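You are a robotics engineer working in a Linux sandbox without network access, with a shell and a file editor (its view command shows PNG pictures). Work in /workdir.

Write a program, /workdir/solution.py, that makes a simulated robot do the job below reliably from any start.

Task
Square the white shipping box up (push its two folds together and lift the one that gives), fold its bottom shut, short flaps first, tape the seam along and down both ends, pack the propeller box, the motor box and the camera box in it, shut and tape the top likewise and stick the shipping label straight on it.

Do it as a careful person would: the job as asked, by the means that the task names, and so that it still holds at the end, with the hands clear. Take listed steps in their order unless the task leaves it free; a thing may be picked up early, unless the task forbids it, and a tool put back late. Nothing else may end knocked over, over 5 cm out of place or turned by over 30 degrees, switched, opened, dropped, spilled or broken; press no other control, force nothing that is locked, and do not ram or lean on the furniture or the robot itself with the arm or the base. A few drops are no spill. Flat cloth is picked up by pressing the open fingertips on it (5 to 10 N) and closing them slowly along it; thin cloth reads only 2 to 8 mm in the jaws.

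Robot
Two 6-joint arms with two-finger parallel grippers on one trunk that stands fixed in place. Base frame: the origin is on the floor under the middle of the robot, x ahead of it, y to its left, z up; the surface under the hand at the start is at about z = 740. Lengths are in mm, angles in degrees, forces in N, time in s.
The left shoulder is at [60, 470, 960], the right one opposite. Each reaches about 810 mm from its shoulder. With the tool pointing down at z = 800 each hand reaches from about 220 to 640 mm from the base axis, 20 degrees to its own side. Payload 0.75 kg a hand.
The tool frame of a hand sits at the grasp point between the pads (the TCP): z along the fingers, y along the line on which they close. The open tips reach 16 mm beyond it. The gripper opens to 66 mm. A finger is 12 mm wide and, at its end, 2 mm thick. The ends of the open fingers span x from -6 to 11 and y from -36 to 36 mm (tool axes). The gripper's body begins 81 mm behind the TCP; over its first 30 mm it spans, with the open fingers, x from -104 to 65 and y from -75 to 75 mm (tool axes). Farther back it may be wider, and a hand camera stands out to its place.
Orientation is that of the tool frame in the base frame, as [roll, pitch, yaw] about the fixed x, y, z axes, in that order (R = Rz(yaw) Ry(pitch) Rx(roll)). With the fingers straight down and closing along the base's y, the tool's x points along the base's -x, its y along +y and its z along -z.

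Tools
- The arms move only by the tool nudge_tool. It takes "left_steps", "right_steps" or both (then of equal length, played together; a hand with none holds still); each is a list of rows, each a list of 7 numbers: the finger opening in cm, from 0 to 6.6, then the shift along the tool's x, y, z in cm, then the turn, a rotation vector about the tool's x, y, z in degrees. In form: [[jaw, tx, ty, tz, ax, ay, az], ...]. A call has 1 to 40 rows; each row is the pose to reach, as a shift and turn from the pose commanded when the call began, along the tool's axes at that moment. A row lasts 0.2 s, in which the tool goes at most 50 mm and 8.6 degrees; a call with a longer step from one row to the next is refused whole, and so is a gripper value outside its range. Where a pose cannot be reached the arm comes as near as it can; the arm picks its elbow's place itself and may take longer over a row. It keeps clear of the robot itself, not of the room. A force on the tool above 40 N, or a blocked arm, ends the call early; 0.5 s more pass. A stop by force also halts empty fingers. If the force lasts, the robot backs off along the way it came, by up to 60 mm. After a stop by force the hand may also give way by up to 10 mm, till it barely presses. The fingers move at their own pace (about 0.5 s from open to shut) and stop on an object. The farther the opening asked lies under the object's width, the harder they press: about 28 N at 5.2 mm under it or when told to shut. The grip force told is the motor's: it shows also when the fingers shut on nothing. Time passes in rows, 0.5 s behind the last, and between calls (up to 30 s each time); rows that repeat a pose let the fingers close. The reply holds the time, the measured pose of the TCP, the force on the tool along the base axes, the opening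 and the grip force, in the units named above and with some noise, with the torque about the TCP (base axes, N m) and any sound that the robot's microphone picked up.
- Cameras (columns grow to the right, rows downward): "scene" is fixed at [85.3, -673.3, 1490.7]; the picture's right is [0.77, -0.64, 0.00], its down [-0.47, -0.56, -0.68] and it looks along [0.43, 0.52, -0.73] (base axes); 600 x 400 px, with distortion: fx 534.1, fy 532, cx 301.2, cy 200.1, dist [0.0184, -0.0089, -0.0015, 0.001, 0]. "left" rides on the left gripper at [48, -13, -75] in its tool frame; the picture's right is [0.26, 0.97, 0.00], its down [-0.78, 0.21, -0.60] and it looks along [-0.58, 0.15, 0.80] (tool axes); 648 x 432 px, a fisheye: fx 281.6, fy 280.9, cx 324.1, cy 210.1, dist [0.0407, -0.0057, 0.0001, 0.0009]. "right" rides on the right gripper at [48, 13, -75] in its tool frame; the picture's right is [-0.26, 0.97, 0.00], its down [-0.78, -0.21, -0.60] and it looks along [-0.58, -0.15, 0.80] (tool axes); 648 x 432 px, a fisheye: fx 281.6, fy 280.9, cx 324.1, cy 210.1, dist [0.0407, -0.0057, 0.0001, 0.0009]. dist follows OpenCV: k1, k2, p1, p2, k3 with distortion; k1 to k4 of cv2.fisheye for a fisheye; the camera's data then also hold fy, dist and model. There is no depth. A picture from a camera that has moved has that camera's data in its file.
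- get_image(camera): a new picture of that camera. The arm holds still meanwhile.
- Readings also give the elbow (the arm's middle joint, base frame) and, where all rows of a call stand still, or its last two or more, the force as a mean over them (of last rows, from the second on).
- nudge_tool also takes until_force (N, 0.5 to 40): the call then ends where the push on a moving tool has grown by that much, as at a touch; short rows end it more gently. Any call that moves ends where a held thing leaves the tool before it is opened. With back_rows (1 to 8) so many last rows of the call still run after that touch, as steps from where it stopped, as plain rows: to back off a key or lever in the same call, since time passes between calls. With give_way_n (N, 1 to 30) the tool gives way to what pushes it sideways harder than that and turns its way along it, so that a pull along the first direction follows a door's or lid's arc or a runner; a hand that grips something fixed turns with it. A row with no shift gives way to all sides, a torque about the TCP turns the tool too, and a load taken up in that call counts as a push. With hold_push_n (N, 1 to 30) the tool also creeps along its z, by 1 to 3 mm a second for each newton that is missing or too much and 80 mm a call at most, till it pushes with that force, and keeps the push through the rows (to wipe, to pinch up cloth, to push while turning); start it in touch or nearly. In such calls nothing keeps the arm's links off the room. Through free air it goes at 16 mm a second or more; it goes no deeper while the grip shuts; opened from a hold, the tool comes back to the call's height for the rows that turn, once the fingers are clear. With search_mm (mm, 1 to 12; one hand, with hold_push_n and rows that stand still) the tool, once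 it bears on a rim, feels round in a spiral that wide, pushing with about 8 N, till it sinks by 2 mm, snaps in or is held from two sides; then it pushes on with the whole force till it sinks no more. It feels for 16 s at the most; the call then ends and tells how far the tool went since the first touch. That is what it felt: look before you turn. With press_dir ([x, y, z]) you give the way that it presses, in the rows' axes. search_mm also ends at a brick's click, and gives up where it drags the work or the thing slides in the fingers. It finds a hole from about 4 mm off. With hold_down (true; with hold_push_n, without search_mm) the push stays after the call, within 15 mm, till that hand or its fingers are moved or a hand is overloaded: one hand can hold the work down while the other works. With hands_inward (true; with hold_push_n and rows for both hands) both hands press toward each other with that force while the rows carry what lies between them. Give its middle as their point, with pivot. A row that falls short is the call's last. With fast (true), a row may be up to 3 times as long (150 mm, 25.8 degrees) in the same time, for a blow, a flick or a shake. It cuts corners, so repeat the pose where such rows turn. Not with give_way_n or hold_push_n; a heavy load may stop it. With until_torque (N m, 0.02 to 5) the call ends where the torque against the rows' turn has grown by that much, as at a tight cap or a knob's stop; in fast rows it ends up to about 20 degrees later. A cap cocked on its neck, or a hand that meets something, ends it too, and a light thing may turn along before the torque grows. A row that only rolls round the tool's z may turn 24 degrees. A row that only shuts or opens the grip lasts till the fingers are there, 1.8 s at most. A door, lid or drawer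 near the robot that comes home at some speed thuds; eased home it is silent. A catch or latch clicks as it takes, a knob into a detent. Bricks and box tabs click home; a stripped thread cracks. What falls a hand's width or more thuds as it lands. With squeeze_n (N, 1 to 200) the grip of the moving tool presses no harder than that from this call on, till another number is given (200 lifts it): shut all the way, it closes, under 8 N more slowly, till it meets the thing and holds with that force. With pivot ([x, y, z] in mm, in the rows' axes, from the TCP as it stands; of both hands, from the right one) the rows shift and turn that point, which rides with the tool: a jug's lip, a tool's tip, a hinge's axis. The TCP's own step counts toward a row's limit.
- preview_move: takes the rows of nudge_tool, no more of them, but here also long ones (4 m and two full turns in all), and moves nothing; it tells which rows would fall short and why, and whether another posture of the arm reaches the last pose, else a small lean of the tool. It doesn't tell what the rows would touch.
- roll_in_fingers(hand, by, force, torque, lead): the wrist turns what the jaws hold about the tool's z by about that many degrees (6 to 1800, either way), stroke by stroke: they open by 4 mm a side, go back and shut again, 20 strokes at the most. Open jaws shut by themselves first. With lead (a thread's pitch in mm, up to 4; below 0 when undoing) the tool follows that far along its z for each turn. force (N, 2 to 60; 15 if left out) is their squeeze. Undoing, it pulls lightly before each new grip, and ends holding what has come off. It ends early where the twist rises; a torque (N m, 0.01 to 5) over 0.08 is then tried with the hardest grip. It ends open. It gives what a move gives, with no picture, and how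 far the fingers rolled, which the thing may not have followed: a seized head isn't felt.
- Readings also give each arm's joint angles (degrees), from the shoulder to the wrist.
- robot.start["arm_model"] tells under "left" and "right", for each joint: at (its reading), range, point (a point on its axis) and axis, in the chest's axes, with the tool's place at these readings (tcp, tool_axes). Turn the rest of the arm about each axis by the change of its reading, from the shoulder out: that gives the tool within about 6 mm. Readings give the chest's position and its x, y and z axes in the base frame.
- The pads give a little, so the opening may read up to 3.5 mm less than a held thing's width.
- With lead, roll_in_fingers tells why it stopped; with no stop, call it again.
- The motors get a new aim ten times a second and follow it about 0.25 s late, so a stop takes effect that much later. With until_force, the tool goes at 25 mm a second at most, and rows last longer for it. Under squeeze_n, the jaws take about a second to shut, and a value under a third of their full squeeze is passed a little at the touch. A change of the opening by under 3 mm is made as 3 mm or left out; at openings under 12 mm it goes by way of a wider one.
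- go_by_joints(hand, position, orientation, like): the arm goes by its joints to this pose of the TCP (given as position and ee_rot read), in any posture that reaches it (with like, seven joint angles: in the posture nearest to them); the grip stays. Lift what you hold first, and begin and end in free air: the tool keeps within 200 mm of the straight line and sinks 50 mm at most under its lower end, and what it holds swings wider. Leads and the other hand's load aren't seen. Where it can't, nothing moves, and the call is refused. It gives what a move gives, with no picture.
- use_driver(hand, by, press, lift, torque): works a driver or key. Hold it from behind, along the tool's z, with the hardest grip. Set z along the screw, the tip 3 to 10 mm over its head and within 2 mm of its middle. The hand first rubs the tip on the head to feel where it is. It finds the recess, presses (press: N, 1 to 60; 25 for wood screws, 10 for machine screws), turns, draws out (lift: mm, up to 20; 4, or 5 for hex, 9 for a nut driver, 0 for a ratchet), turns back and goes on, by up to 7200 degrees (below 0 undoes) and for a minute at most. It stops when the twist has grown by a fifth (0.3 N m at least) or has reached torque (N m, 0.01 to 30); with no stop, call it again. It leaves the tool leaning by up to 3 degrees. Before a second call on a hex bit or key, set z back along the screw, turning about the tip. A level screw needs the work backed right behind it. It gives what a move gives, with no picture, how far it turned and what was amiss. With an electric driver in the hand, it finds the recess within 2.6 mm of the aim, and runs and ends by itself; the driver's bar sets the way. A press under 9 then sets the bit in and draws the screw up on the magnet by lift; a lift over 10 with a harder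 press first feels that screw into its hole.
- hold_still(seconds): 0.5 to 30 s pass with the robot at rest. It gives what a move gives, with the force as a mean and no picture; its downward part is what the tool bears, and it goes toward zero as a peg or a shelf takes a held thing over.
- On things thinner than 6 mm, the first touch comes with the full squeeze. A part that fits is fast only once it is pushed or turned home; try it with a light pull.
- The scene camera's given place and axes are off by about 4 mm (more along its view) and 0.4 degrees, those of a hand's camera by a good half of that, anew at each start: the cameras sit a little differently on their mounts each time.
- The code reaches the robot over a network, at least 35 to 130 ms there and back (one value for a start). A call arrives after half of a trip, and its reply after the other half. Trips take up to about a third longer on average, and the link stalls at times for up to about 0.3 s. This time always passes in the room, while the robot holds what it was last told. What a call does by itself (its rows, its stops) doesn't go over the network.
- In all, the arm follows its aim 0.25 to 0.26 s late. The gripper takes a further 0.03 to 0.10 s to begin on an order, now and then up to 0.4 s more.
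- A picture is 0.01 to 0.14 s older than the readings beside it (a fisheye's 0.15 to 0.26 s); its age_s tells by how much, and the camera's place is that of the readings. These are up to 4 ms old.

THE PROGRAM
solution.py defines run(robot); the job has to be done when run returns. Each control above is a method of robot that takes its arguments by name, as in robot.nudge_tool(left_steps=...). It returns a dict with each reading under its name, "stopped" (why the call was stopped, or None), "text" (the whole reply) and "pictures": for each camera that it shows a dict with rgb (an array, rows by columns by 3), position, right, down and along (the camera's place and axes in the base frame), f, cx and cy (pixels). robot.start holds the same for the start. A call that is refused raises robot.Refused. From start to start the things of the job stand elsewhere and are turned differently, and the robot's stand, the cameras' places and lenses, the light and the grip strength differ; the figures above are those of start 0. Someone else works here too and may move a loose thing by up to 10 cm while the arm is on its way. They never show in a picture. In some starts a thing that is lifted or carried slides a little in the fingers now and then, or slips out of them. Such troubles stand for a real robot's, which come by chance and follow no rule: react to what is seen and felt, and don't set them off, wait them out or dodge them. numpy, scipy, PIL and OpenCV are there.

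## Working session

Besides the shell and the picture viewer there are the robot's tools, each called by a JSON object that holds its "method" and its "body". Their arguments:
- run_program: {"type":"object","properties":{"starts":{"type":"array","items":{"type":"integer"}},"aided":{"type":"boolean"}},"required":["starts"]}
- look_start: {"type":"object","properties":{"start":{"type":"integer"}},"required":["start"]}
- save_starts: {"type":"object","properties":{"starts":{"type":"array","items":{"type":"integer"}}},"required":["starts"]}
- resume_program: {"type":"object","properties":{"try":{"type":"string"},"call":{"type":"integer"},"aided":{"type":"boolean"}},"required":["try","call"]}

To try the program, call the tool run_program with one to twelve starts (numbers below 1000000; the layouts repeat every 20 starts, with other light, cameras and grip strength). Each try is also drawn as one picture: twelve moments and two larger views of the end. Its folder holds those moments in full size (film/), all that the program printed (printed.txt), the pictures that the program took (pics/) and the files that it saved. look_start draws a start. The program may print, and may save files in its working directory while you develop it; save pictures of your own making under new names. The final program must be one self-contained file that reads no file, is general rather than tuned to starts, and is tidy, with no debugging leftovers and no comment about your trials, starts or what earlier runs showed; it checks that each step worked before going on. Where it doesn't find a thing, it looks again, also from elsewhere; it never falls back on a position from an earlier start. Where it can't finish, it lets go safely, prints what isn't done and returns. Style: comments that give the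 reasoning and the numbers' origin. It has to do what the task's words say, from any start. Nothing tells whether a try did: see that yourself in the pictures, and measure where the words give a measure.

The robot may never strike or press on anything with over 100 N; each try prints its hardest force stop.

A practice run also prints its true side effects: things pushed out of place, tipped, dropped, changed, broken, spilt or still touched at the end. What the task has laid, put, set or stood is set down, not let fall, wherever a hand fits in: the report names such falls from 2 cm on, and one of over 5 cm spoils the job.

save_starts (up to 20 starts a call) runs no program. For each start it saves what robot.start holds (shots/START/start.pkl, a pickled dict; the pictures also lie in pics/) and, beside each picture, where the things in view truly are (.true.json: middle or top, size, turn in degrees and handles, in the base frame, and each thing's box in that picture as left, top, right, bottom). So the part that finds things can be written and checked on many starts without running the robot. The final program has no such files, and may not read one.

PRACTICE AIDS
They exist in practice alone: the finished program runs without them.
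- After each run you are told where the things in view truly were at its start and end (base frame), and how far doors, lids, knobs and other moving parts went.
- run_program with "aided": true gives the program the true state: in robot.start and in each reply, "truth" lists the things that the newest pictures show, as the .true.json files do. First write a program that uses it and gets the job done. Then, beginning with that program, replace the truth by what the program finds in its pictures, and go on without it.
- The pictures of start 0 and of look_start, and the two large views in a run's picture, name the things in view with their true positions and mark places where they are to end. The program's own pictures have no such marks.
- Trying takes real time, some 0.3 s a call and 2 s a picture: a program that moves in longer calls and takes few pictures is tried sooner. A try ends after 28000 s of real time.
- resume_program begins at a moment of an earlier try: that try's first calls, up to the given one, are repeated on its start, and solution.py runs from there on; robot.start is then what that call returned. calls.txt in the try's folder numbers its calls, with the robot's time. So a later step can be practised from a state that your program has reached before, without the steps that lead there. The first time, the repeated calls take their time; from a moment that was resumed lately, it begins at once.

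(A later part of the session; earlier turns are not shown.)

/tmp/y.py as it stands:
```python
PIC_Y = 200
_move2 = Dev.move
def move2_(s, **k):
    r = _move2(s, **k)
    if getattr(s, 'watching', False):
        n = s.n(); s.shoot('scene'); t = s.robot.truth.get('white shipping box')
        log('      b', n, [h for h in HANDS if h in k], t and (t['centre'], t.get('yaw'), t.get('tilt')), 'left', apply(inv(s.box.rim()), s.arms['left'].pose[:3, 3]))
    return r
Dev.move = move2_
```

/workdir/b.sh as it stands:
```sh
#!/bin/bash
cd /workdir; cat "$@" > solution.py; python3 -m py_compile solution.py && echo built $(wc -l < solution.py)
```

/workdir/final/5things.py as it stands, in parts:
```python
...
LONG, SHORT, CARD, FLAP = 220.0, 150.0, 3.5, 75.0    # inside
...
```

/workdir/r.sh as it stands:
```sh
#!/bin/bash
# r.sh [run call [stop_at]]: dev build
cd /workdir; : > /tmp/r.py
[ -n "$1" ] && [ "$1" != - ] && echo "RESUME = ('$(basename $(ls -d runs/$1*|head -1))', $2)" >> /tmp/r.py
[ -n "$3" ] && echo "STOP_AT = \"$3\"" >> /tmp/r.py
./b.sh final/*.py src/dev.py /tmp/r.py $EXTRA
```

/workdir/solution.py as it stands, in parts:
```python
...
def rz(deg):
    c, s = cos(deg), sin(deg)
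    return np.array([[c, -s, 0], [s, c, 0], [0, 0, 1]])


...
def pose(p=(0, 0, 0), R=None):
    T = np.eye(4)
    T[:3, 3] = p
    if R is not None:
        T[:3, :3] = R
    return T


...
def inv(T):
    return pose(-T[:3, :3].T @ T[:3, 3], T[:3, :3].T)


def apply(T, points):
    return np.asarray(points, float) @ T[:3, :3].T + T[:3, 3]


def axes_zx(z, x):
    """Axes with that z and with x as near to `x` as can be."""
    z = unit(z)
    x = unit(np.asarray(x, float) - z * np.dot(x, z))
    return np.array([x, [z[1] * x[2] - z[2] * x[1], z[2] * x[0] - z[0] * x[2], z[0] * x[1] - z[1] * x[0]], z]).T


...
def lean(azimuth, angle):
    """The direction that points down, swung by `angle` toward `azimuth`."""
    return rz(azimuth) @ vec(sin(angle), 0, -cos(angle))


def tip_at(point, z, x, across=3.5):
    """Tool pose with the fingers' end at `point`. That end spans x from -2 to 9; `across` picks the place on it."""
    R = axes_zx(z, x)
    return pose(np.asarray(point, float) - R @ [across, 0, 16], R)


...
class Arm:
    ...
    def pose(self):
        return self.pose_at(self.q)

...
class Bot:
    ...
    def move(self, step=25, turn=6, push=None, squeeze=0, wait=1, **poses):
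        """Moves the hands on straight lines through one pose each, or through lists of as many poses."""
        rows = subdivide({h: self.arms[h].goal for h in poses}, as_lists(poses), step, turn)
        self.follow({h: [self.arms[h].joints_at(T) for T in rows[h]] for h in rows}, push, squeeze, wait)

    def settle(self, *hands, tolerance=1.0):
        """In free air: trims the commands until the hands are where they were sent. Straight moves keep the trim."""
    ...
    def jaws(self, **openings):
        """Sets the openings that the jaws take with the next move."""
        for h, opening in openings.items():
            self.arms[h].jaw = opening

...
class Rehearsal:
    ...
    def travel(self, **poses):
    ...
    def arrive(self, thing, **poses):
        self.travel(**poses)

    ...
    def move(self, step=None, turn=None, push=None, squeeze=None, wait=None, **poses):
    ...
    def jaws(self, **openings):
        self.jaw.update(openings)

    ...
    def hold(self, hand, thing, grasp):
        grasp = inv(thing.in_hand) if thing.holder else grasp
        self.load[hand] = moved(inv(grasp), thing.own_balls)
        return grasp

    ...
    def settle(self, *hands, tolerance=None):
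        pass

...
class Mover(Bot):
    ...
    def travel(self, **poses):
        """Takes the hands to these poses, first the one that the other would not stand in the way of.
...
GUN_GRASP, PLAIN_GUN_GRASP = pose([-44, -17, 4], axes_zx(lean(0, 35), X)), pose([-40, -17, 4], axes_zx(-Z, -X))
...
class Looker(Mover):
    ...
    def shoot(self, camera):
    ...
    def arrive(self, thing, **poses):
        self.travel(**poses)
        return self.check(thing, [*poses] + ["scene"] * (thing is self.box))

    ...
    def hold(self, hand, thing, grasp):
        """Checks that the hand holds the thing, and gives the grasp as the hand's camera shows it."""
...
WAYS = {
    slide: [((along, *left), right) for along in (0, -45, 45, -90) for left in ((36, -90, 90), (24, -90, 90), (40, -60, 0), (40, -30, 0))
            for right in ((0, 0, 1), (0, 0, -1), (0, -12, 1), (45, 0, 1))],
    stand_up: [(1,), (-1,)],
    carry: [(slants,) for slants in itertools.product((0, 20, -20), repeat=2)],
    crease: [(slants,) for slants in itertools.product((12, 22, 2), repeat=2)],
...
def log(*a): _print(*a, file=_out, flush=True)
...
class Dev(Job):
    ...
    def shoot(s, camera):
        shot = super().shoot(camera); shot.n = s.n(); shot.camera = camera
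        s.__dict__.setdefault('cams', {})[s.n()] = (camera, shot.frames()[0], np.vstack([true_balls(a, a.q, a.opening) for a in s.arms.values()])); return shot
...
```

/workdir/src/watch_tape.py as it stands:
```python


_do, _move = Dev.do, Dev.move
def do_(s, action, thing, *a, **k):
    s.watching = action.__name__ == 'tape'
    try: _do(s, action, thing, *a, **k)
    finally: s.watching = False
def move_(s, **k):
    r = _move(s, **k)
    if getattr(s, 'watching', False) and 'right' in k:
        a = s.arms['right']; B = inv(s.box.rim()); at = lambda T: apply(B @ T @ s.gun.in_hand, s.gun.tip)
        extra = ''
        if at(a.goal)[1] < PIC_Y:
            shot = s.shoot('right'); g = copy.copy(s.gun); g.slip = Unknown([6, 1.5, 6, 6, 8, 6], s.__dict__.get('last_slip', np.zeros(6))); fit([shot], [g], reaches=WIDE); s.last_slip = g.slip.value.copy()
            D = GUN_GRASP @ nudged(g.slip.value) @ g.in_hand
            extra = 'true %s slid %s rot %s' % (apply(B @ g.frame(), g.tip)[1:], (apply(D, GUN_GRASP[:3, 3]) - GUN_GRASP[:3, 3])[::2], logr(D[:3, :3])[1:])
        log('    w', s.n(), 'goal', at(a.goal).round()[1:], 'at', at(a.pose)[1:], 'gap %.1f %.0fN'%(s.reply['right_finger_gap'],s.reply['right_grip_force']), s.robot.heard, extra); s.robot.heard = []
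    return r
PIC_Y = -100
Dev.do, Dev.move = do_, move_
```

{"method": "resume_program", "body": {"try": "145_start44", "call": 290, "aided": true}}

```text
start 44: the program ran to its end; ended at 648 s after 144 calls; force stops 0; side effects: parcel back bottom is still touched; parcel gun is still touched; picture: runs/147_start44/film.png
truly, at the start (base frame, mm): white shipping box middle [436.0, -221.0, 742.0], turned -79.0 degrees; propeller box middle [444.0, -9.0, 755.0], turned -91.0 degrees; white shipping box inside top [392.0, -229.0, 818.0], turned -79.0 degrees; motor box middle [323.0, -36.0, 760.0], turned -28.0 degrees; camera box middle [382.0, 144.0, 757.0], turned -2.0 degrees; shipping label middle [527.0, 34.0, 815.0], turned -80.0 degrees; white shipping box back bottom flap middle [376.0, -384.0, 751.0], turned to 0.0 degrees (shut 90.0, open 0.0); white shipping box back wall middle [464.0, -368.0, 751.0], turned to 178.0 degrees (shut 90.0, open 0.0); white shipping box right bottom flap middle [387.0, -418.0, 744.0], turned to -0.0 degrees (shut 90.0, open 0.0); label feeder middle [553.0, 38.0, 777.0], turned -80.0 degrees; white shipping box front bottom flap middle [349.0, -237.0, 742.0], turned to 0.0 degrees (shut 90.0, open 0.0); white shipping box right wall middle [470.0, -403.0, 744.0], turned to 2.0 degrees (shut 90.0, open 0.0); white shipping box left bottom flap middle [346.0, -202.0, 748.0], turned to 0.0 degrees (shut 90.0, open 0.0); white shipping box left wall middle [430.0, -186.0, 748.0], turned to 2.0 degrees (shut 90.0, open 0.0); white shipping box back top flap middle [551.0, -352.0, 751.0], turned to 0.0 degrees (shut 90.0, open 0.0); white shipping box right top flap middle [554.0, -387.0, 744.0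], turned to -0.0 degrees (shut 90.0, open 0.0)
truly, at the end (base frame, mm): white shipping box middle [357.0, -91.0, 866.0], turned -55.0 degrees; propeller box middle [341.0, 281.0, 755.0], turned 0.0 degrees; white shipping box inside top [420.0, -47.0, 911.0], turned -55.0 degrees; motor box middle [472.0, 280.0, 760.0], turned 0.0 degrees; camera box middle [382.0, 144.0, 757.0], turned -2.0 degrees; shipping label middle [527.0, 34.0, 815.0], turned -80.0 degrees; white shipping box left bottom flap middle [377.0, 12.0, 911.0], turned to 93.9 degrees (shut 90.0, open 0.0); white shipping box back bottom flap middle [453.0, -26.0, 917.0], turned to 90.6 degrees (shut 90.0, open 0.0); blue tape gun middle [202.0, 27.0, 1012.0], turned -53.0 degrees; white shipping box front bottom flap middle [382.0, -73.0, 940.0], turned to 53.3 degrees (shut 90.0, open 0.0); white shipping box left wall middle [356.0, 44.0, 866.0], turned to 89.0 degrees (shut 90.0, open 0.0); white shipping box back wall middle [484.0, -4.0, 866.0], turned to 91.0 degrees (shut 90.0, open 0.0); white shipping box right bottom flap middle [463.0, -108.0, 909.0], turned to 96.0 degrees (shut 90.0, open 0.0); white shipping box left top flap middle [356.0, 44.0, 781.0], turned to 0.0 degrees (shut 90.0, open 0.0); white shipping box back top flap middle [483.0, -5.0, 778.0], turned to 1.3 degrees (shut 90.0, open 0.0); white shipping box right wall middle [485.0, -139.0, 866.0], turned to 89.0 degrees (shut 90.0, open 0.0)
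truly, parts that move: white shipping box back bottom flap turns from 90 (shut) to 0 (open) degrees: 0 at the start, 0 to 90.6 on the way, 90.6 at the end; white shipping box back wall turns from 90 (shut) to 0 (open) degrees: 178 at the start, 91 to 178 on the way, 91 at the end; white shipping box right bottom flap turns from 90 (shut) to 0 (open) degrees: -0 at the start, -0 to 96 on the way, 96 at the end; white shipping box front bottom flap turns from 90 (shut) to 0 (open) degrees: 0 at the start, 0 to 90.4 on the way, 53.3 at the end; white shipping box right wall turns from 90 (shut) to 0 (open) degrees: 2 at the start, 2 to 89 on the way, 89 at the end; white shipping box left bottom flap turns from 90 (shut) to 0 (open) degrees: 0 at the start, 0 to 93.9 on the way, 93.9 at the end; white shipping box left wall turns from 90 (shut) to 0 (open) degrees: 2 at the start, 2 to 89 on the way, 89 at the end; white shipping box back top flap turns from 90 (shut) to 0 (open) degrees: 0 at the start, -1.8 to 1.4 on the way, 1.3 at the end
While trying to tape the bottom: the box gives way to the tape gun.
```

```bash
cd /workdir; cat runs/147_start44/out.txt | cut -c1-220
```

```text
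STEP 290 tape the bottom t=0 cpu=0
  290 pick tape g room 39 ()
  303 tape shippi room 22 (66, 0)
      b 309 ['left'] ([332.0, -127.0, 866.0], -31.0, 90) left [ 0.8 97.3 74.8]
      b 315 ['left'] ([331.0, -127.0, 866.0], -31.0, 90) left [-0.4 97.7 34.3]
      b 317 ['left'] ([330.0, -131.0, 866.0], -31.0, 90) left [-2.7 97.6 20.2]
    w 323 goal [-150.  -42.] at [-149.3  -41.8] gap 21.8 22N [] true [-154.5  -43.8] slid [-1.5  0.1] rot [1.2 1.7]
      b 323 ['right'] ([330.0, -131.0, 866.0], -31.0, 90) left [-2.5 97.6 20.2]
    w 331 goal [-132.  -42.] at [-132.6  -42.9] gap 21.8 22N [] true [-138.3  -45.3] slid [-1.3 -0.2] rot [1.3 1.9]
      b 331 ['right'] ([330.0, -131.0, 866.0], -31.0, 90) left [-2.2 97.5 20.3]
    w 334 goal [-121.  -42.] at [-118.9  -42.8] gap 22.0 22N [] true [-130.5  -47.2] slid [-1.2 -0.1] rot [1.2 3.8]
      b 334 ['right'] ([330.0, -131.0, 866.0], -31.0, 90) left [-2.2 97.5 20.3]
    w 337 goal [-114.  -42.] at [-111.   -43.1] gap 22.7 22N ['336:rip'] true [-130.6  -50.2] slid [-0.8 -0.4] rot [0.9 6.4]
      b 337 ['right'] ([330.0, -131.0, 866.0], -31.0, 90) left [-2.2 97.5 20.3]
    w 340 goal [-114.    0.] at [-107.7    4.6] gap 23.0 22N [] true [-131.1   -1.5] slid [-0.6 -0.7] rot [-0.4  7.4]
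      b 340 ['right'] ([330.0, -131.0, 866.0], -31.0, 90) left [-2.2 97.6 20.3]
    w 343 goal [-132.    0.] at [-132.4    0. ] gap 21.8 22N [] true [-139.9   -4.4] slid [ 0.7 -0.6] rot [-0.5  2.5]
      b 343 ['right'] ([330.0, -131.0, 866.0], -31.0, 90) left [-2.1 97.4 20.3]
    w 346 goal [-132.  -42.] at [-135.7  -42.6] gap 21.8 22N [] true [-142.5  -47.3] slid [ 0.5 -0.2] rot [-0.4  2.4]
      b 346 ['right'] ([330.0, -131.0, 866.0], -31.0, 90) left [-2.1 97.4 20.3]
    w 349 goal [-121.  -42.] at [-119.3  -41.6] gap 22.0 22N [] true [-130.8  -48. ] slid [ 0.6 -0.1] rot [-0.3  3.9]
      b 349 ['right'] ([330.0, -131.0, 866.0], -31.0, 90) left [-2.1 97.4 20.3]
    w 352 goal [-114.  -42.] at [-110.7  -42.3] gap 22.8 22N [] true [-130.7  -51.4] slid [ 1.1 -0.2] rot [-0.7  6.6]
      b 352 ['right'] ([330.0, -131.0, 866.0], -31.0, 90) left [-2.1 97.4 20.3]
    w 355 goal [-114.   -0.] at [-104.6    5.6] gap 23.3 22N [] true [-130.7   -2.6] slid [ 1.  -0.6] rot [-3.4  8.2]
      b 355 ['right'] ([330.0, -131.0, 866.0], -31.0, 90) left [-2.1 97.4 20.3]
    w 358 goal [-132.   -0.] at [-132.4    0.5] gap 21.8 22N [] true [-139.6   -5.8] slid [ 2.8 -0.6] rot [-3.1  2.4]
      b 358 ['right'] ([330.0, -131.0, 866.0], -31.0, 90) left [-2.1 97.3 20.3]
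    w 361 goal [-132.  -42.] at [-134.5  -41.3] gap 21.8 22N [] true [-141.   -48.1] slid [ 2.8 -0.5] rot [-3.1  2.4]
      b 361 ['right'] ([330.0, -131.0, 866.0], -31.0, 90) left [-2.  97.4 20.4]
    w 364 goal [-121.  -42.] at [-117.9  -42.4] gap 22.1 22N [] true [-131.2  -51.6] slid [ 3.1 -0.6] rot [-3.   4.5]
      b 364 ['right'] ([330.0, -131.0, 866.0], -31.0, 90) left [-2.  97.4 20.4]
    w 367 goal [-113.  -42.] at [-103.2  -42.6] gap 23.5 22N [] true [-131.  -56.] slid [ 3.8 -0.6] rot [-4.7  9.1]
      b 367 ['right'] ([330.0, -131.0, 866.0], -31.0, 90) left [-2.1 97.5 20.4]
    w 370 goal [-113.    0.] at [-99.5   4.9] gap 23.8 22N [] true [-131.5   -5.9] slid [ 3.7 -0.6] rot [-6.7 10. ]
      b 370 ['right'] ([330.0, -131.0, 866.0], -31.0, 90) left [-2.1 97.5 20.4]
    w 373 goal [-132.    0.] at [-132.8    0.1] gap 21.8 22N [] true [-139.6   -7.8] slid [5.2 0. ] rot [-5.7  2.3]
      b 373 ['right'] ([330.0, -131.0, 866.0], -31.0, 90) left [-2.  97.4 20.4]
    w 376 goal [-120.   16.] at [-114.6   19.4] gap 21.8 22N [] true [-122.2   13.3] slid [5.  0.2] rot [-5.7  1.9]
      b 376 ['right'] ([330.0, -131.0, 866.0], -31.0, 90) left [-2.  97.3 20.4]
    w 379 goal [-110.   16.] at [-115.6   14.2] gap 21.8 22N [] true [-124.4    9.5] slid [5.  0.2] rot [-5.5  2.1]
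      b 379 ['right'] ([330.0, -131.0, 866.0], -31.0, 90) left [-2.  97.3 20.4]
    w 382 goal [-105.   12.] at [-111.     8.7] gap 22.2 22N [] true [-125.3    5.7] slid [4.9 0.5] rot [-5.8  3.7]
      b 382 ['right'] ([331.0, -131.0, 866.0], -31.0, 90) left [-2.  97.3 20.4]
    w 385 goal [-62.  12.] at [-63.1  11.9] gap 24.6 22N [] true [-103.5   18.3] slid [5.9 0.7] rot [-9.4 11.8]
      b 385 ['right'] ([331.0, -131.0, 866.0], -31.0, 90) left [-2.  97.3 20.4]
      b 387 ['left'] ([331.0, -130.0, 866.0], -31.0, 90) left [ 2.5 96.3 44.7]
      b 389 ['left'] ([353.0, -105.0, 866.0], -49.0, 90) left [62.4 16.9 56.7]
      b 391 ['left'] ([357.0, -91.0, 866.0], -55.0, 90) left [73.   8.6 17.9]
    w 394 goal [85. 11.] at [97.1  2.6] gap 21.8 22N ['391:snap'] true [92.9  3.6] slid [ 7.6 -0.9] rot [-17.6   1.1]
      b 394 ['right'] ([357.0, -91.0, 866.0], -55.0, 90) left [74.3  8.2 17.7]
    w 397 goal [104.   8.] at [113.7  -5.5] gap 21.8 22N [] true [111.5  -3. ] slid [ 7.4 -0.6] rot [-18.    0.8]
      b 397 ['right'] ([357.0, -91.0, 866.0], -55.0, 90) left [74.1  8.4 17.7]
    w 400 goal [108.   8.] at [113.7  -4.2] gap 21.8 22N [] true [112.1  -1.8] slid [ 7.2 -0.3] rot [-17.9   0.8]
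      b 400 ['right'] ([357.0, -91.0, 866.0], -55.0, 90) left [74.   8.5 17.7]
    w 403 goal [112.   8.] at [118.2  -4.8] gap 21.8 22N [] true [117.   -2.5] slid [6.9 0.1] rot [-17.7   0.7]
      b 403 ['right'] ([357.0, -91.0, 866.0], -55.0, 90) left [73.9  8.4 17.7]
    w 406 goal [116.   8.] at [120.9  -4.7] gap 21.8 22N [] true [120.   -2.4] slid [6.9 0.1] rot [-17.8   0.8]
      b 406 ['right'] ([357.0, -91.0, 866.0], -55.0, 90) left [73.9  8.5 17.7]
    w 409 goal [120.   8.] at [126.8  -5.9] gap 21.8 22N [] true [126.2  -3.5] slid [6.8 0.3] rot [-17.8   0.7]
      b 409 ['right'] ([357.0, -91.0, 866.0], -55.0, 90) left [73.9  8.5 17.7]
    w 412 goal [124.   8.] at [131.1  -4.9] gap 21.8 22N [] true [130.4  -2.5] slid [6.7 0.5] rot [-17.9   0.7]
      b 412 ['right'] ([357.0, -91.0, 866.0], -55.0, 90) left [73.9  8.4 17.7]
    w 415 goal [128.   8.] at [134.5  -3.1] gap 21.8 22N [] true [134.7  -1.2] slid [6.4 0.8] rot [-17.8   0.5]
      b 415 ['right'] ([357.0, -91.0, 866.0], -55.0, 90) left [73.8  8.3 17.7]
    w 418 goal [132.   8.] at [138.5  -4.6] gap 21.8 22N [] true [137.9  -2.2] slid [6.6 0.6] rot [-17.8   0.7]
      b 418 ['right'] ([357.0, -91.0, 866.0], -55.0, 90) left [73.8  8.3 17.7]
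    w 421 goal [136.   8.] at [142.9  -4.5] gap 21.8 22N [] true [143.4  -2.3] slid [6.4 0.8] rot [-17.9   0.4]
      b 421 ['right'] ([357.0, -91.0, 866.0], -55.0, 90) left [73.7  8.4 17.7]
    w 424 goal [140.   8.] at [146.2  -3.3] gap 21.8 22N [] true [146.3  -1.1] slid [6.3 0.9] rot [-17.8   0.5]
      b 424 ['right'] ([357.0, -91.0, 866.0], -55.0, 90) left [73.7  8.4 17.7]
    w 427 goal [132.  -2.] at [135.8  -4.1] gap 21.8 22N [] true [136.  -3.] slid [6.5 0.7] rot [-18.2   0.4]
      b 427 ['right'] ([357.0, -91.0, 866.0], -55.0, 90) left [73.7  8.5 17.7]
    w 430 goal [121.  -2.] at [110.2  -3.2] gap 21.8 22N [] true [112.5  -1.8] slid [6.3 0.8] rot [-18.1   0.2]
      b 430 ['right'] ([357.0, -91.0, 866.0], -55.0, 90) left [73.7  8.5 17.7]
    w 433 goal [105.  -2.] at [91.8 -4.1] gap 21.8 22N [] true [94.2 -2.8] slid [6.3 0.8] rot [-18.2   0.2]
      b 433 ['right'] ([357.0, -91.0, 866.0], -55.0, 90) left [73.7  8.5 17.8]
PRINT While trying to tape the bottom: the box gives way to the tape gun.
END 434 t=648 cpu=4
```

```bash
cd /workdir; sed -n '/^class Gun/,/^class [A-FH-Z]/p' final/5things.py | head -70; cat > src/scan_start.py <<'EOF'

TRIALS = [(20, 20, 8), (10, 10, 8), (30, 30, 8), (0, 0, 8), (-10, -5, 8), (20, 20, 7)]
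_tape = tape
def tape(bot, box, gun, steepest, swing):
    if not isinstance(bot, Dev): return _tape(bot, box, gun, steepest, swing)
    rim = box.rim()
    def roller(y, z, pitch):
        return rim @ pose([0, y, z], np.column_stack([-Z, -Y, -X]) @ rz(pitch)) @ pose(-gun.tip) @ grasp
    def roller_at():
        return apply(inv(rim) @ bot.pose("right") @ inv(grasp), gun.tip)
    def roll(rows):
        for y, z, pitch, push_y, push_z, step in rows:
            bot.move(right=roller(y, z, pitch), push={"right": rim[:3, :3] @ [0, push_y, push_z]}, step=step, turn=3, wait=int(abs(push_y) > 6))
    def on_seam(height):
        return rim @ tip_at([0, 85, height], lean(-90, 38), Y, -2)
    grasp = bot.hold("right", gun, GUN_GRASP)
    bot.jaws(left=62)
    bot.arrive(box, left=on_seam(85))
    bot.move(left=on_seam(62))
    bot.settle("left")
    bot.move(left=on_seam(25), step=8, push={"left": -14 * Z})
    bot.jaws(left=40)
    bot.move(left=on_seam(CARD), step=5, push={"left": -20 * Z})
    bot.travel(right=roller(-150, -42, TRIALS[0][0]))
    for p0, p1, push in TRIALS:
        log('TRIAL', p0, p1, push)
        bot.watching = False
        grasp = bot.hold("right", gun, GUN_GRASP)
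        bot.move(right=roller(-150, -42, p0))
        bot.settle("right")
        side, first, last = -1, (-42, p0), (0, p1)
        roll([(side * 132, *first, 0, 0, 4)])
        bot.watching = True
        roll([(side * 121, *first, -side * 7, 0, 4)])
        inside = roller_at()[1] - side * 5
        roll([(inside, *first, -side * push, 0, 4)])
        roll([(inside, *last, -side * push, -side * 3, 4)])
        bot.watching = False
        bot.shoot('scene')
        roll([(-140, 0, p1, 0, 0, 5), (-225, 0, 0, 0, 0, 5), (-150, -42, 0, 0, 0, 10)])
        log('   heard', bot.robot.heard); bot.robot.heard = []
    raise SystemExit
WAYS[tape] = WAYS[_tape]
EOF
echo "PIC_Y = 200" > /tmp/y.py; EXTRA="src/watch_tape.py /tmp/y.py src/scan_start.py" ./r.sh 145_start44 290 "turn the box over"; sed -i 's/^MAX_H *= *7/MAX_H = 1/' solution.py
```

```text
class Gun(Thing):
    """The tape gun: x from the handle to the head, z across the roll, away from the plate. Its tip is the roller's axis."""

    mass, middle, tip, width = 0.45, vec(22, -3, 0), vec(137.5, -52, 0), 21.0
    region, turns = ((160, 720), (-780, 200)), np.arange(0, 360, 4)
    roll, hub = (np.array([rz(a) @ [r, 0, z] for a in range(0, 360, 10) for z in zs]) + [35, 7, 0] for r, zs in ((54, (-24, 24)), (38, (24, 24.1))))
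    handle = np.vstack([cuboid(size, [-89, -17, 0]) for size in ([127, 21, 26], [123, 11, 36])])
    plate = np.array([(x, y, z) for x, y in ((-42, -32), (-42, 24), (64, 25), (145, -46), (132, -55)) for z in (-29, -27)])
    own_blocks = [block([35, 7, 0], [108, 56, 56], rz(a)) for a in (0, 60, 120)] + [
        block([-89, -17, 0], [127, 22, 36]), block([113, -35, 0], [85, 28, 56], rz(-35)), block([-25, 0, -26], [50, 50, 6])]
    # For each side that it can rest on: its tilt, the height of its frame, and the levels.
    stances = {"plate": (np.eye(3), 29, [(50, ORANGE), (40, BLUE)]), "hub": (ry(-3.5) @ rx(180), 27, [(25, ORANGE), (30, BLUE)]),
               "roller": (rx(90) @ rz(8), 48, [(70, ORANGE), (20, BLUE)]), "roll": (rx(-90) @ rz(-21), 48, [(65, ORANGE), (30, BLUE)])}

    def __init__(self):
        super().__init__("tape gun")
        self.rest("plate")

    def rest(self, stance):
        self.stance, (self.tilt, height, levels) = stance, self.stances[stance]
        self.height, self.levels = TABLE + height, [(TABLE + z, colour) for z, colour in levels]

    @property
    def shapes(self):
        """A hand that has its camera on the side of the head sees the hub, whose dark rim is the clearest outline."""
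        if self.holder and self.in_hand[0, 0] > 0:
            return [(self.hub, BLUE)]
        return [(self.roll, ORANGE), (self.handle, BLUE)] + [(self.plate, WHITE)] * (self.stance == "hub")

    def raised(self, angle, back=0, up=0):
        """Its pose relative to where it lies, when it is raised by the handle while the head stays on the table."""
        side = -1 if self.stance == "hub" else 1
        head = vec(149, 0, -28 * side)
        return pose(head + [-back, 0, up * side], ry(angle * side)) @ pose(-head)

    def ascent(self, grasp):
        """A weak grip lets the head sag unless it hangs by 40 degrees or more. That is harmless in the plain grasp."""
        if grasp[0, 0] < 0:
            return super().ascent(grasp)
        return [self.raised(*stage) for stage in ((3,), (16,), (29,), (42, 0, 1), (52, 35, 15), (62, 105, 40))]


class Label(Thing):
built 2630
```

{"method": "resume_program", "body": {"try": "145_start44", "call": 290, "aided": true}}

```text
start 44: the program ran to its end; ended at 686 s after 117 calls; force stops 0; side effects: parcel back bottom is still touched; parcel front bottom is still touched; parcel gun is still touched; picture: runs/148_start44/film.png
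truly, at the start (base frame, mm): white shipping box middle [436.0, -221.0, 742.0], turned -79.0 degrees; propeller box middle [444.0, -9.0, 755.0], turned -91.0 degrees; white shipping box inside top [392.0, -229.0, 818.0], turned -79.0 degrees; motor box middle [323.0, -36.0, 760.0], turned -28.0 degrees; camera box middle [382.0, 144.0, 757.0], turned -2.0 degrees; shipping label middle [527.0, 34.0, 815.0], turned -80.0 degrees; white shipping box back bottom flap middle [376.0, -384.0, 751.0], turned to 0.0 degrees (shut 90.0, open 0.0); white shipping box back wall middle [464.0, -368.0, 751.0], turned to 178.0 degrees (shut 90.0, open 0.0); white shipping box right bottom flap middle [387.0, -418.0, 744.0], turned to -0.0 degrees (shut 90.0, open 0.0); label feeder middle [553.0, 38.0, 777.0], turned -80.0 degrees; white shipping box front bottom flap middle [349.0, -237.0, 742.0], turned to 0.0 degrees (shut 90.0, open 0.0); white shipping box right wall middle [470.0, -403.0, 744.0], turned to 2.0 degrees (shut 90.0, open 0.0); white shipping box left bottom flap middle [346.0, -202.0, 748.0], turned to 0.0 degrees (shut 90.0, open 0.0); white shipping box left wall middle [430.0, -186.0, 748.0], turned to 2.0 degrees (shut 90.0, open 0.0); white shipping box back top flap middle [551.0, -352.0, 751.0], turned to 0.0 degrees (shut 90.0, open 0.0); white shipping box right top flap middle [554.0, -387.0, 744.0], turned to -0.0 degrees (shut 90.0, open 0.0)
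truly, at the end (base frame, mm): white shipping box middle [332.0, -131.0, 866.0], turned -31.0 degrees; propeller box middle [341.0, 281.0, 755.0], turned 0.0 degrees; white shipping box inside top [371.0, -65.0, 911.0], turned -31.0 degrees; motor box middle [472.0, 280.0, 760.0], turned 0.0 degrees; camera box middle [382.0, 144.0, 757.0], turned -2.0 degrees; shipping label middle [527.0, 34.0, 815.0], turned -80.0 degrees; white shipping box left bottom flap middle [310.0, -30.0, 912.0], turned to 91.6 degrees (shut 90.0, open 0.0); white shipping box left wall middle [278.0, -9.0, 866.0], turned to 87.4 degrees (shut 90.0, open 0.0); blue tape gun middle [550.0, -163.0, 1012.0], turned -100.0 degrees; white shipping box front bottom flap middle [351.0, -98.0, 917.0], turned to 90.3 degrees (shut 90.0, open 0.0); white shipping box back bottom flap middle [396.0, -35.0, 917.0], turned to 90.3 degrees (shut 90.0, open 0.0); white shipping box back wall middle [416.0, -2.0, 866.0], turned to 92.6 degrees (shut 90.0, open 0.0); white shipping box left top flap middle [278.0, -9.0, 781.0], turned to 0.0 degrees (shut 90.0, open 0.0); white shipping box right bottom flap middle [438.0, -103.0, 913.0], turned to 90.4 degrees (shut 90.0, open 0.0); white shipping box front top flap middle [332.0, -130.0, 778.0], turned to 2.2 degrees (shut 90.0, open 0.0); white shipping box back top flap middle [416.0, -2.0, 778.0], turned to -0.8 degrees (shut 90.0, open 0.0)
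truly, parts that move: white shipping box back bottom flap turns from 90 (shut) to 0 (open) degrees: 0 at the start, 0 to 90.3 on the way, 90.3 at the end; white shipping box back wall turns from 90 (shut) to 0 (open) degrees: 178 at the start, 92.6 to 178 on the way, 92.6 at the end; white shipping box right bottom flap turns from 90 (shut) to 0 (open) degrees: -0 at the start, -0 to 90.4 on the way, 90.4 at the end; white shipping box front bottom flap turns from 90 (shut) to 0 (open) degrees: 0 at the start, 0 to 90.3 on the way, 90.3 at the end; white shipping box right wall turns from 90 (shut) to 0 (open) degrees: 2 at the start, 2 to 87.4 on the way, 87.4 at the end; white shipping box left bottom flap turns from 90 (shut) to 0 (open) degrees: 0 at the start, 0 to 91.7 on the way, 91.6 at the end; white shipping box left wall turns from 90 (shut) to 0 (open) degrees: 2 at the start, 2 to 87.4 on the way, 87.4 at the end; white shipping box back top flap turns from 90 (shut) to 0 (open) degrees: 0 at the start, -1.2 to 1 on the way, -0.8 at the end
```

```bash
cd /workdir; cat runs/148_start44/out.txt | cut -c1-220
```

```text
STEP 290 tape the bottom t=0 cpu=0
  290 pick tape g room 39 ()
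  303 tape shippi room 22 (66, 0)
TRIAL 20 20 8
    w 328 goal [-121.  -42.] at [-124.1  -45.4] gap 22.0 22N [] true [-137.2  -43.3] slid [-0.4 -0.6] rot [0.8 4. ]
    w 330 goal [-119.  -42.] at [-118.  -46.] gap 22.7 22N [] true [-136.9  -42.7] slid [-0.3 -0.8] rot [0.9 5.8]
    w 332 goal [-119.    0.] at [-109.6    6. ] gap 22.3 23N [] true [-124.4    8. ] slid [-0.1 -0.5] rot [1.  4.4]
   heard []
TRIAL 10 10 8
    w 342 goal [-121.  -42.] at [-119.9  -42.3] gap 21.8 22N [] true [-131.6  -46.1] slid [ 4.4 -1.1] rot [0.9 3.3]
    w 344 goal [-115.  -42.] at [-114.7  -42.4] gap 22.2 22N [] true [-131.9  -46.1] slid [ 4.7 -1.2] rot [0.7 5. ]
    w 346 goal [-115.   -0.] at [-110.7    8. ] gap 22.4 22N [] true [-129.6    4.2] slid [ 4.7 -1.2] rot [-0.1  5.6]
   heard []
TRIAL 30 30 8
    w 358 goal [-121.  -42.] at [-124.4  -39.1] gap 22.6 22N [] true [-141.9  -33.6] slid [ 6.1 -1. ] rot [-0.8  5.4]
    w 360 goal [-119.  -42.] at [-120.9  -39.8] gap 22.9 22N [] true [-141.4  -32.9] slid [ 6. -1.] rot [-1.1  6.4]
    w 362 goal [-119.    0.] at [-109.3    7.7] gap 22.2 22N [] true [-124.2   10.4] slid [ 7.2 -1.3] rot [-1.3  4.3]
   heard []
TRIAL 0 0 8
   367 hold tape gun  [ 549.8 -163.  1010. ] -79.9 met 0.83 | off [-1.2  0.  -3. ] yaw -74.0 tilt 89 moved [-5.3  0.  -4.2] [ 0.  -1.4  0. ]
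    w 372 goal [-121.  -42.] at [-119.6  -42.5] gap 22.0 22N ['371:rip'] true [-132.3  -46.1] slid [ 8.6 -2. ] rot [-1.2  3.8]
    w 374 goal [-115.  -42.] at [-112.  -42.] gap 22.6 22N [] true [-130.3  -45.8] slid [ 8.2 -1.3] rot [-1.8  5.5]
    w 376 goal [-115.    0.] at [-108.4    7.7] gap 22.8 22N [] true [-130.1    3.3] slid [ 8.4 -1.6] rot [-3.9  6.4]
   heard ['379:snap']
TRIAL -10 -5 8
   381 hold tape gun  [ 546.4 -164.  1009. ] -119.6 met 0.81 | off [-1.6 -0.  -3. ] yaw -107.0 tilt 88 moved [-6.5  0.  -6. ] [ 0. -4.  0.]
    w 386 goal [-121.  -42.] at [-118.9  -42. ] gap 22.1 22N [] true [-132.1  -47.6] slid [10.2 -1.7] rot [-4.2  4.1]
    w 388 goal [-114.  -42.] at [-111.7  -41.7] gap 22.7 22N [] true [-131.5  -49.2] slid [10.2 -1.4] rot [-4.6  6.2]
    w 390 goal [-114.    0.] at [-108.8    4.1] gap 22.9 22N [] true [-131.7   -2. ] slid [10.1 -1.2] rot [-6.   6.9]
   heard []
TRIAL 20 20 7
   395 hold tape gun  [ 547.3 -164.6 1008.9] -116.4 met 0.80 | off [-1.7 -0.6 -3.1] yaw -98.0 tilt 88 moved [-7.8  0.  -6.6] [ 0.  -5.8  0. ]
    w 399 goal [-121.  -42.] at [-123.4  -42.8] gap 22.0 22N [] true [-136.   -41.3] slid [11.4 -0.6] rot [-6.2  3.7]
    w 401 goal [-118.  -42.] at [-120.4  -43.3] gap 22.3 22N [] true [-135.3  -41.1] slid [11.2 -0.3] rot [-6.2  4.4]
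    w 403 goal [-118.    0.] at [-109.5    6.2] gap 22.3 22N [] true [-125.1    8. ] slid [11.5 -0.5] rot [-7.4  4.4]
   heard []
END 407 t=686 cpu=4
```

```bash
cd /workdir; sed -i 's/^TRIALS = .*/TRIALS = [(-35, -35, 8), (-25, -25, 8), (-45, -45, 8), (-18, -18, 8), (-35, -35, 7)]/' src/scan_start.py; sed -i 's/(-225, 0, 0, 0, 0, 5), (-150, -42, 0, 0, 0, 10)/(-225, 0, -10, 0, 0, 5), (-150, -42, -10, 0, 0, 10)/' src/scan_start.py;  EXTRA="src/watch_tape.py /tmp/y.py src/scan_start.py" ./r.sh 145_start44 290 "turn the box over"; sed -i 's/^MAX_H *= *7/MAX_H = 1/' solution.py
```

```text
built 2630
```

{"method": "resume_program", "body": {"try": "145_start44", "call": 290, "aided": true}}

```text
start 44: the program ran to its end; ended at 653 s after 105 calls; force stops 0; side effects: parcel back bottom is still touched; parcel front bottom is still touched; parcel gun is still touched; picture: runs/149_start44/film.png
truly, at the start (base frame, mm): white shipping box middle [436.0, -221.0, 742.0], turned -79.0 degrees; propeller box middle [444.0, -9.0, 755.0], turned -91.0 degrees; white shipping box inside top [392.0, -229.0, 818.0], turned -79.0 degrees; motor box middle [323.0, -36.0, 760.0], turned -28.0 degrees; camera box middle [382.0, 144.0, 757.0], turned -2.0 degrees; shipping label middle [527.0, 34.0, 815.0], turned -80.0 degrees; white shipping box back bottom flap middle [376.0, -384.0, 751.0], turned to 0.0 degrees (shut 90.0, open 0.0); white shipping box back wall middle [464.0, -368.0, 751.0], turned to 178.0 degrees (shut 90.0, open 0.0); white shipping box right bottom flap middle [387.0, -418.0, 744.0], turned to -0.0 degrees (shut 90.0, open 0.0); label feeder middle [553.0, 38.0, 777.0], turned -80.0 degrees; white shipping box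 front bottom flap middle [349.0, -237.0, 742.0], turned to 0.0 degrees (shut 90.0, open 0.0); white shipping box right wall middle [470.0, -403.0, 744.0], turned to 2.0 degrees (shut 90.0, open 0.0); white shipping box left bottom flap middle [346.0, -202.0, 748.0], turned to 0.0 degrees (shut 90.0, open 0.0); white shipping box left wall middle [430.0, -186.0, 748.0], turned to 2.0 degrees (shut 90.0, open 0.0); white shipping box back top flap middle [551.0, -352.0, 751.0], turned to 0.0 degrees (shut 90.0, open 0.0); white shipping box right top flap middle [554.0, -387.0, 744.0], turned to -0.0 degrees (shut 90.0, open 0.0)
truly, at the end (base frame, mm): white shipping box middle [332.0, -130.0, 866.0], turned -31.0 degrees; propeller box middle [341.0, 281.0, 755.0], turned 0.0 degrees; white shipping box inside top [371.0, -64.0, 911.0], turned -31.0 degrees; motor box middle [472.0, 280.0, 760.0], turned 0.0 degrees; camera box middle [382.0, 144.0, 757.0], turned -2.0 degrees; shipping label middle [527.0, 34.0, 815.0], turned -80.0 degrees; white shipping box left bottom flap middle [310.0, -29.0, 912.0], turned to 91.6 degrees (shut 90.0, open 0.0); white shipping box left wall middle [278.0, -8.0, 866.0], turned to 87.4 degrees (shut 90.0, open 0.0); blue tape gun middle [570.0, -172.0, 998.0], turned 162.0 degrees; white shipping box front bottom flap middle [351.0, -97.0, 917.0], turned to 90.3 degrees (shut 90.0, open 0.0); white shipping box back bottom flap middle [396.0, -34.0, 917.0], turned to 90.3 degrees (shut 90.0, open 0.0); white shipping box back wall middle [416.0, -1.0, 866.0], turned to 92.6 degrees (shut 90.0, open 0.0); white shipping box left top flap middle [278.0, -8.0, 781.0], turned to 0.0 degrees (shut 90.0, open 0.0); white shipping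 box right bottom flap middle [438.0, -102.0, 913.0], turned to 90.4 degrees (shut 90.0, open 0.0); white shipping box front top flap middle [333.0, -129.0, 778.0], turned to 2.2 degrees (shut 90.0, open 0.0); white shipping box back top flap middle [416.0, -1.0, 778.0], turned to -0.9 degrees (shut 90.0, open 0.0)
truly, parts that move: white shipping box back bottom flap turns from 90 (shut) to 0 (open) degrees: 0 at the start, 0 to 90.3 on the way, 90.3 at the end; white shipping box back wall turns from 90 (shut) to 0 (open) degrees: 178 at the start, 92.6 to 178 on the way, 92.6 at the end; white shipping box right bottom flap turns from 90 (shut) to 0 (open) degrees: -0 at the start, -0 to 90.4 on the way, 90.4 at the end; white shipping box front bottom flap turns from 90 (shut) to 0 (open) degrees: 0 at the start, 0 to 90.3 on the way, 90.3 at the end; white shipping box right wall turns from 90 (shut) to 0 (open) degrees: 2 at the start, 2 to 87.4 on the way, 87.4 at the end; white shipping box left bottom flap turns from 90 (shut) to 0 (open) degrees: 0 at the start, 0 to 91.7 on the way, 91.6 at the end; white shipping box left wall turns from 90 (shut) to 0 (open) degrees: 2 at the start, 2 to 87.4 on the way, 87.4 at the end; white shipping box back top flap turns from 90 (shut) to 0 (open) degrees: 0 at the start, -1.3 to 1 on the way, -0.9 at the end
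```

```bash
cd /workdir; cat runs/149_start44/out.txt | cut -c1-220
```

```text
STEP 290 tape the bottom t=0 cpu=0
  290 pick tape g room 39 ()
  303 tape shippi room 22 (66, 0)
TRIAL -35 -35 8
    w 325 goal [-121.  -42.] at [-120.6  -42.9] gap 22.2 22N ['324:rip'] true [-130.5  -52.8] slid [-0.1  0.6] rot [1.2 4.3]
    w 327 goal [-116.  -42.] at [-113.5  -43.8] gap 23.2 22N [] true [-129.9  -59.7] slid [0.3 0.5] rot [1.2 7. ]
    w 329 goal [-116.   -0.] at [-112.3    3.9] gap 23.3 22N ['328:rip'] true [-131.   -14.4] slid [0.7 0.2] rot [1.2 8. ]
   heard ['332:snap']
TRIAL -25 -25 8
    w 343 goal [-121.  -42.] at [-120.  -43.] gap 22.1 22N [] true [-130.8  -51.2] slid [ 2.8 -0.2] rot [1.3 4.1]
    w 345 goal [-115.  -42.] at [-113.2  -42.8] gap 22.8 22N [] true [-130.6  -54.8] slid [2.7 0.2] rot [1.  6.4]
    w 347 goal [-115.   -0.] at [-110.9    4.5] gap 23.2 22N [] true [-131.3   -9.8] slid [ 3.1 -0.3] rot [0.8 7.4]
   heard []
TRIAL -45 -45 8
    w 359 goal [-121.  -42.] at [-120.4  -41.6] gap 23.2 22N [] true [-130.8  -65.7] slid [10.5  1. ] rot [0.2 7.2]
    w 361 goal [-115.  -42.] at [-114.2  -42.3] gap 24.2 22N [] true [-131.7  -75.3] slid [11.6  0.6] rot [-1.6 10.6]
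    w 363 goal [-115.    0.] at [-111.4    6.6] gap 24.6 22N ['362:rip'] true [-132.6  -30. ] slid [11.7  0.8] rot [-3.9 12. ]
   heard ['366:snap']
TRIAL -18 -18 8
   368 hold tape gun  [ 561.3 -176.3  992.9] 157.1 met 0.76 | off [-2.7 -1.3 -1.1] yaw 159.0 tilt 88 moved [-11.4   0.   -3.5] [ 0.  -0.8  0. ]
    w 373 goal [-121.  -42.] at [-118.4  -42. ] gap 22.2 22N [] true [-132.4  -53.1] slid [15.3  0. ] rot [-1.2  4.8]
    w 375 goal [-113.  -42.] at [-108.3  -44. ] gap 23.2 22N [] true [-129.7  -57.1] slid [14.2  1.4] rot [-1.8  7. ]
    w 377 goal [-113.    0.] at [-104.6    4. ] gap 23.5 22N [] true [-131.   -11.6] slid [14.6  1.2] rot [-3.9  8.5]
   heard []
TRIAL -35 -35 7
   382 hold tape gun  [ 565.  -175.8  995.6] 161.1 met 0.75 | off [-3.  -1.8 -0.4] yaw 165.0 tilt 87 moved [-13.4   0.   -4.8] [ 0.  -2.9  0. ]
    w 387 goal [-121.  -42.] at [-119.1  -42.4] gap 22.6 22N [] true [-131.8  -58.3] slid [16.9  1.4] rot [-3.7  5.5]
    w 389 goal [-114.  -42.] at [-112.3  -42.4] gap 23.3 23N [] true [-130.7  -62.1] slid [16.4  2.2] rot [-4.8  7.3]
    w 391 goal [-114.    0.] at [-111.     4.8] gap 23.5 22N [] true [-131.8  -17.1] slid [16.6  2. ] rot [-6.1  8.2]
   heard []
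END 395 t=653 cpu=4
```

```bash
cd /workdir; grep -n "GUN_GRASP" final/*.py; sed -n 222,227p final/6acts.py; sed -n 17,50p final/6acts.py; cat > /tmp/y.py <<'EOF'
PIC_Y = -50
GUN_GRASP = pose([-44, -17, 3], axes_zx(lean(0, 42), X))
EOF
EXTRA="src/watch_tape.py /tmp/y.py" ./r.sh 145_start44 290 "turn the box over"; sed -i 's/^MAX_H *= *7/MAX_H = 1/' solution.py
```

```text
final/6acts.py:225:GUN_GRASP, PLAIN_GUN_GRASP = pose([-44, -17, 4], axes_zx(lean(0, 35), X)), pose([-40, -17, 4], axes_zx(-Z, -X))
final/6acts.py:314:        held = bot.hold("right", gun, GUN_GRASP)
final/6acts.py:315:        if (np.array(gap(held, GUN_GRASP)) > [12, 13]).any():
final/9job.py:46:        return self.rehearse(self.space([self.gun]), SCANT, pick, gun, "right", GUN_GRASP).room
final/9job.py:79:        elif gun.stance == "plate" and self.best(self.scant, self.space([gun]), pick, gun, "right", PLAIN_GUN_GRASP):
final/9job.py:80:            self.take(gun, "right", PLAIN_GUN_GRASP)
final/9job.py:145:        self.take(gun, "right", GUN_GRASP)
final/9job.py:146:        self.hold("right", gun, GUN_GRASP)

# The jaws hold the handle next to the roll, near the gun's centre of weight. To reach both ends of the box they have
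# to lean toward its head; the plain grasp serves only to move the gun about.
GUN_GRASP, PLAIN_GUN_GRASP = pose([-44, -17, 4], axes_zx(lean(0, 35), X)), pose([-40, -17, 4], axes_zx(-Z, -X))


def pick(bot, thing, hand, grasp):
    """Takes a thing from the table. `grasp` is the tool's pose in the thing's frame."""
    def above(height):
        return {hand: shifted(thing.frame() @ grasp, height * Z)}

    bot.jaws(**{hand: min(OPEN, thing.width + 18)})
    bot.travel(**{other(hand): REST[other(hand)]})
    shots = bot.arrive(thing, **above(75))
    bot.move(**above(45), step=10)
    bot.settle(hand)
    bot.check(thing, [hand], shots)
    bot.move(**above(0), step=10)
    bot.settle(hand)
    lifted = [thing.frame() @ T @ grasp for T in thing.ascent(grasp)]
    bot.grip(**{hand: 0})
    bot.hold(hand, thing, grasp)
    bot.move(**{hand: lifted}, step=12, turn=4)


def put(bot, thing, hand, grasp, place):
    """Lays the thing down with its frame at `place`. For the last few mm the arm no longer bears its weight."""
    grasp, place = bot.hold(hand, thing, grasp), shifted(place, -thing.sunk * Z)
    *low, near, high = (place @ T for T in thing.ascent(grasp))
    bot.travel(**{hand: high @ grasp})
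    grasp = bot.hold(hand, thing, grasp)
    bot.move(**{hand: near @ grasp}, step=12)
    bot.settle(hand)
    bot.move(**{hand: [T @ grasp for T in low[::-1]]}, step=10, turn=4)
    bot.release(hand)
    bot.move(**{hand: place @ grasp}, step=3)
    bot.grip(**{hand: min(OPEN, thing.width + 18)})
    bot.move(**{hand: shifted(place @ grasp, 70 * Z)}, step=12)


built 2588
```

{"method": "resume_program", "body": {"try": "145_start44", "call": 290, "aided": true}}

```text
start 44: the program ran to its end; ended at 696 s after 110 calls; force stops 0; side effects: none; picture: runs/150_start44/film.png
truly, at the start (base frame, mm): white shipping box middle [436.0, -221.0, 742.0], turned -79.0 degrees; propeller box middle [444.0, -9.0, 755.0], turned -91.0 degrees; white shipping box inside top [392.0, -229.0, 818.0], turned -79.0 degrees; motor box middle [323.0, -36.0, 760.0], turned -28.0 degrees; camera box middle [382.0, 144.0, 757.0], turned -2.0 degrees; shipping label middle [527.0, 34.0, 815.0], turned -80.0 degrees; white shipping box back bottom flap middle [376.0, -384.0, 751.0], turned to 0.0 degrees (shut 90.0, open 0.0); white shipping box back wall middle [464.0, -368.0, 751.0], turned to 178.0 degrees (shut 90.0, open 0.0); white shipping box right bottom flap middle [387.0, -418.0, 744.0], turned to -0.0 degrees (shut 90.0, open 0.0); label feeder middle [553.0, 38.0, 777.0], turned -80.0 degrees; white shipping box front bottom flap middle [349.0, -237.0, 742.0], turned to 0.0 degrees (shut 90.0, open 0.0); white shipping box right wall middle [470.0, -403.0, 744.0], turned to 2.0 degrees (shut 90.0, open 0.0); white shipping box left bottom flap middle [346.0, -202.0, 748.0], turned to 0.0 degrees (shut 90.0, open 0.0); white shipping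 box left wall middle [430.0, -186.0, 748.0], turned to 2.0 degrees (shut 90.0, open 0.0); white shipping box back top flap middle [551.0, -352.0, 751.0], turned to 0.0 degrees (shut 90.0, open 0.0); white shipping box right top flap middle [554.0, -387.0, 744.0], turned to -0.0 degrees (shut 90.0, open 0.0)
truly, at the end (base frame, mm): white shipping box middle [329.0, -133.0, 866.0], turned -31.0 degrees; propeller box middle [341.0, 281.0, 755.0], turned 0.0 degrees; white shipping box inside top [368.0, -67.0, 911.0], turned -31.0 degrees; motor box middle [472.0, 280.0, 760.0], turned 0.0 degrees; camera box middle [382.0, 144.0, 757.0], turned -2.0 degrees; shipping label middle [527.0, 34.0, 815.0], turned -80.0 degrees; white shipping box right bottom flap middle [436.0, -104.0, 913.0], turned to 90.1 degrees (shut 90.0, open 0.0); white shipping box left bottom flap middle [307.0, -32.0, 912.0], turned to 91.6 degrees (shut 90.0, open 0.0); white shipping box right wall middle [468.0, -125.0, 866.0], turned to 87.4 degrees (shut 90.0, open 0.0); white shipping box left wall middle [275.0, -11.0, 866.0], turned to 87.4 degrees (shut 90.0, open 0.0); white shipping box front bottom flap middle [349.0, -100.0, 917.0], turned to 90.2 degrees (shut 90.0, open 0.0); white shipping box back bottom flap middle [394.0, -37.0, 917.0], turned to 90.1 degrees (shut 90.0, open 0.0); white shipping box right top flap middle [468.0, -125.0, 782.0], turned to -0.0 degrees (shut 90.0, open 0.0); white shipping box left top flap middle [275.0, -11.0, 782.0], turned to 0.0 degrees (shut 90.0, open 0.0); white shipping box back wall middle [413.0, -4.0, 866.0], turned to 92.6 degrees (shut 90.0, open 0.0)
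truly, parts that move: white shipping box back bottom flap turns from 90 (shut) to 0 (open) degrees: 0 at the start, 0 to 90.3 on the way, 90.1 at the end; white shipping box back wall turns from 90 (shut) to 0 (open) degrees: 178 at the start, 92.6 to 178 on the way, 92.6 at the end; white shipping box right bottom flap turns from 90 (shut) to 0 (open) degrees: -0 at the start, -0 to 90.4 on the way, 90.1 at the end; white shipping box front bottom flap turns from 90 (shut) to 0 (open) degrees: 0 at the start, 0 to 90.4 on the way, 90.2 at the end; white shipping box right wall turns from 90 (shut) to 0 (open) degrees: 2 at the start, 2 to 87.4 on the way, 87.4 at the end; white shipping box left bottom flap turns from 90 (shut) to 0 (open) degrees: 0 at the start, 0 to 91.7 on the way, 91.6 at the end; white shipping box left wall turns from 90 (shut) to 0 (open) degrees: 2 at the start, 2 to 87.4 on the way, 87.4 at the end; white shipping box back top flap turns from 90 (shut) to 0 (open) degrees: 0 at the start, -3.3 to 1 on the way, -2 at the end
```

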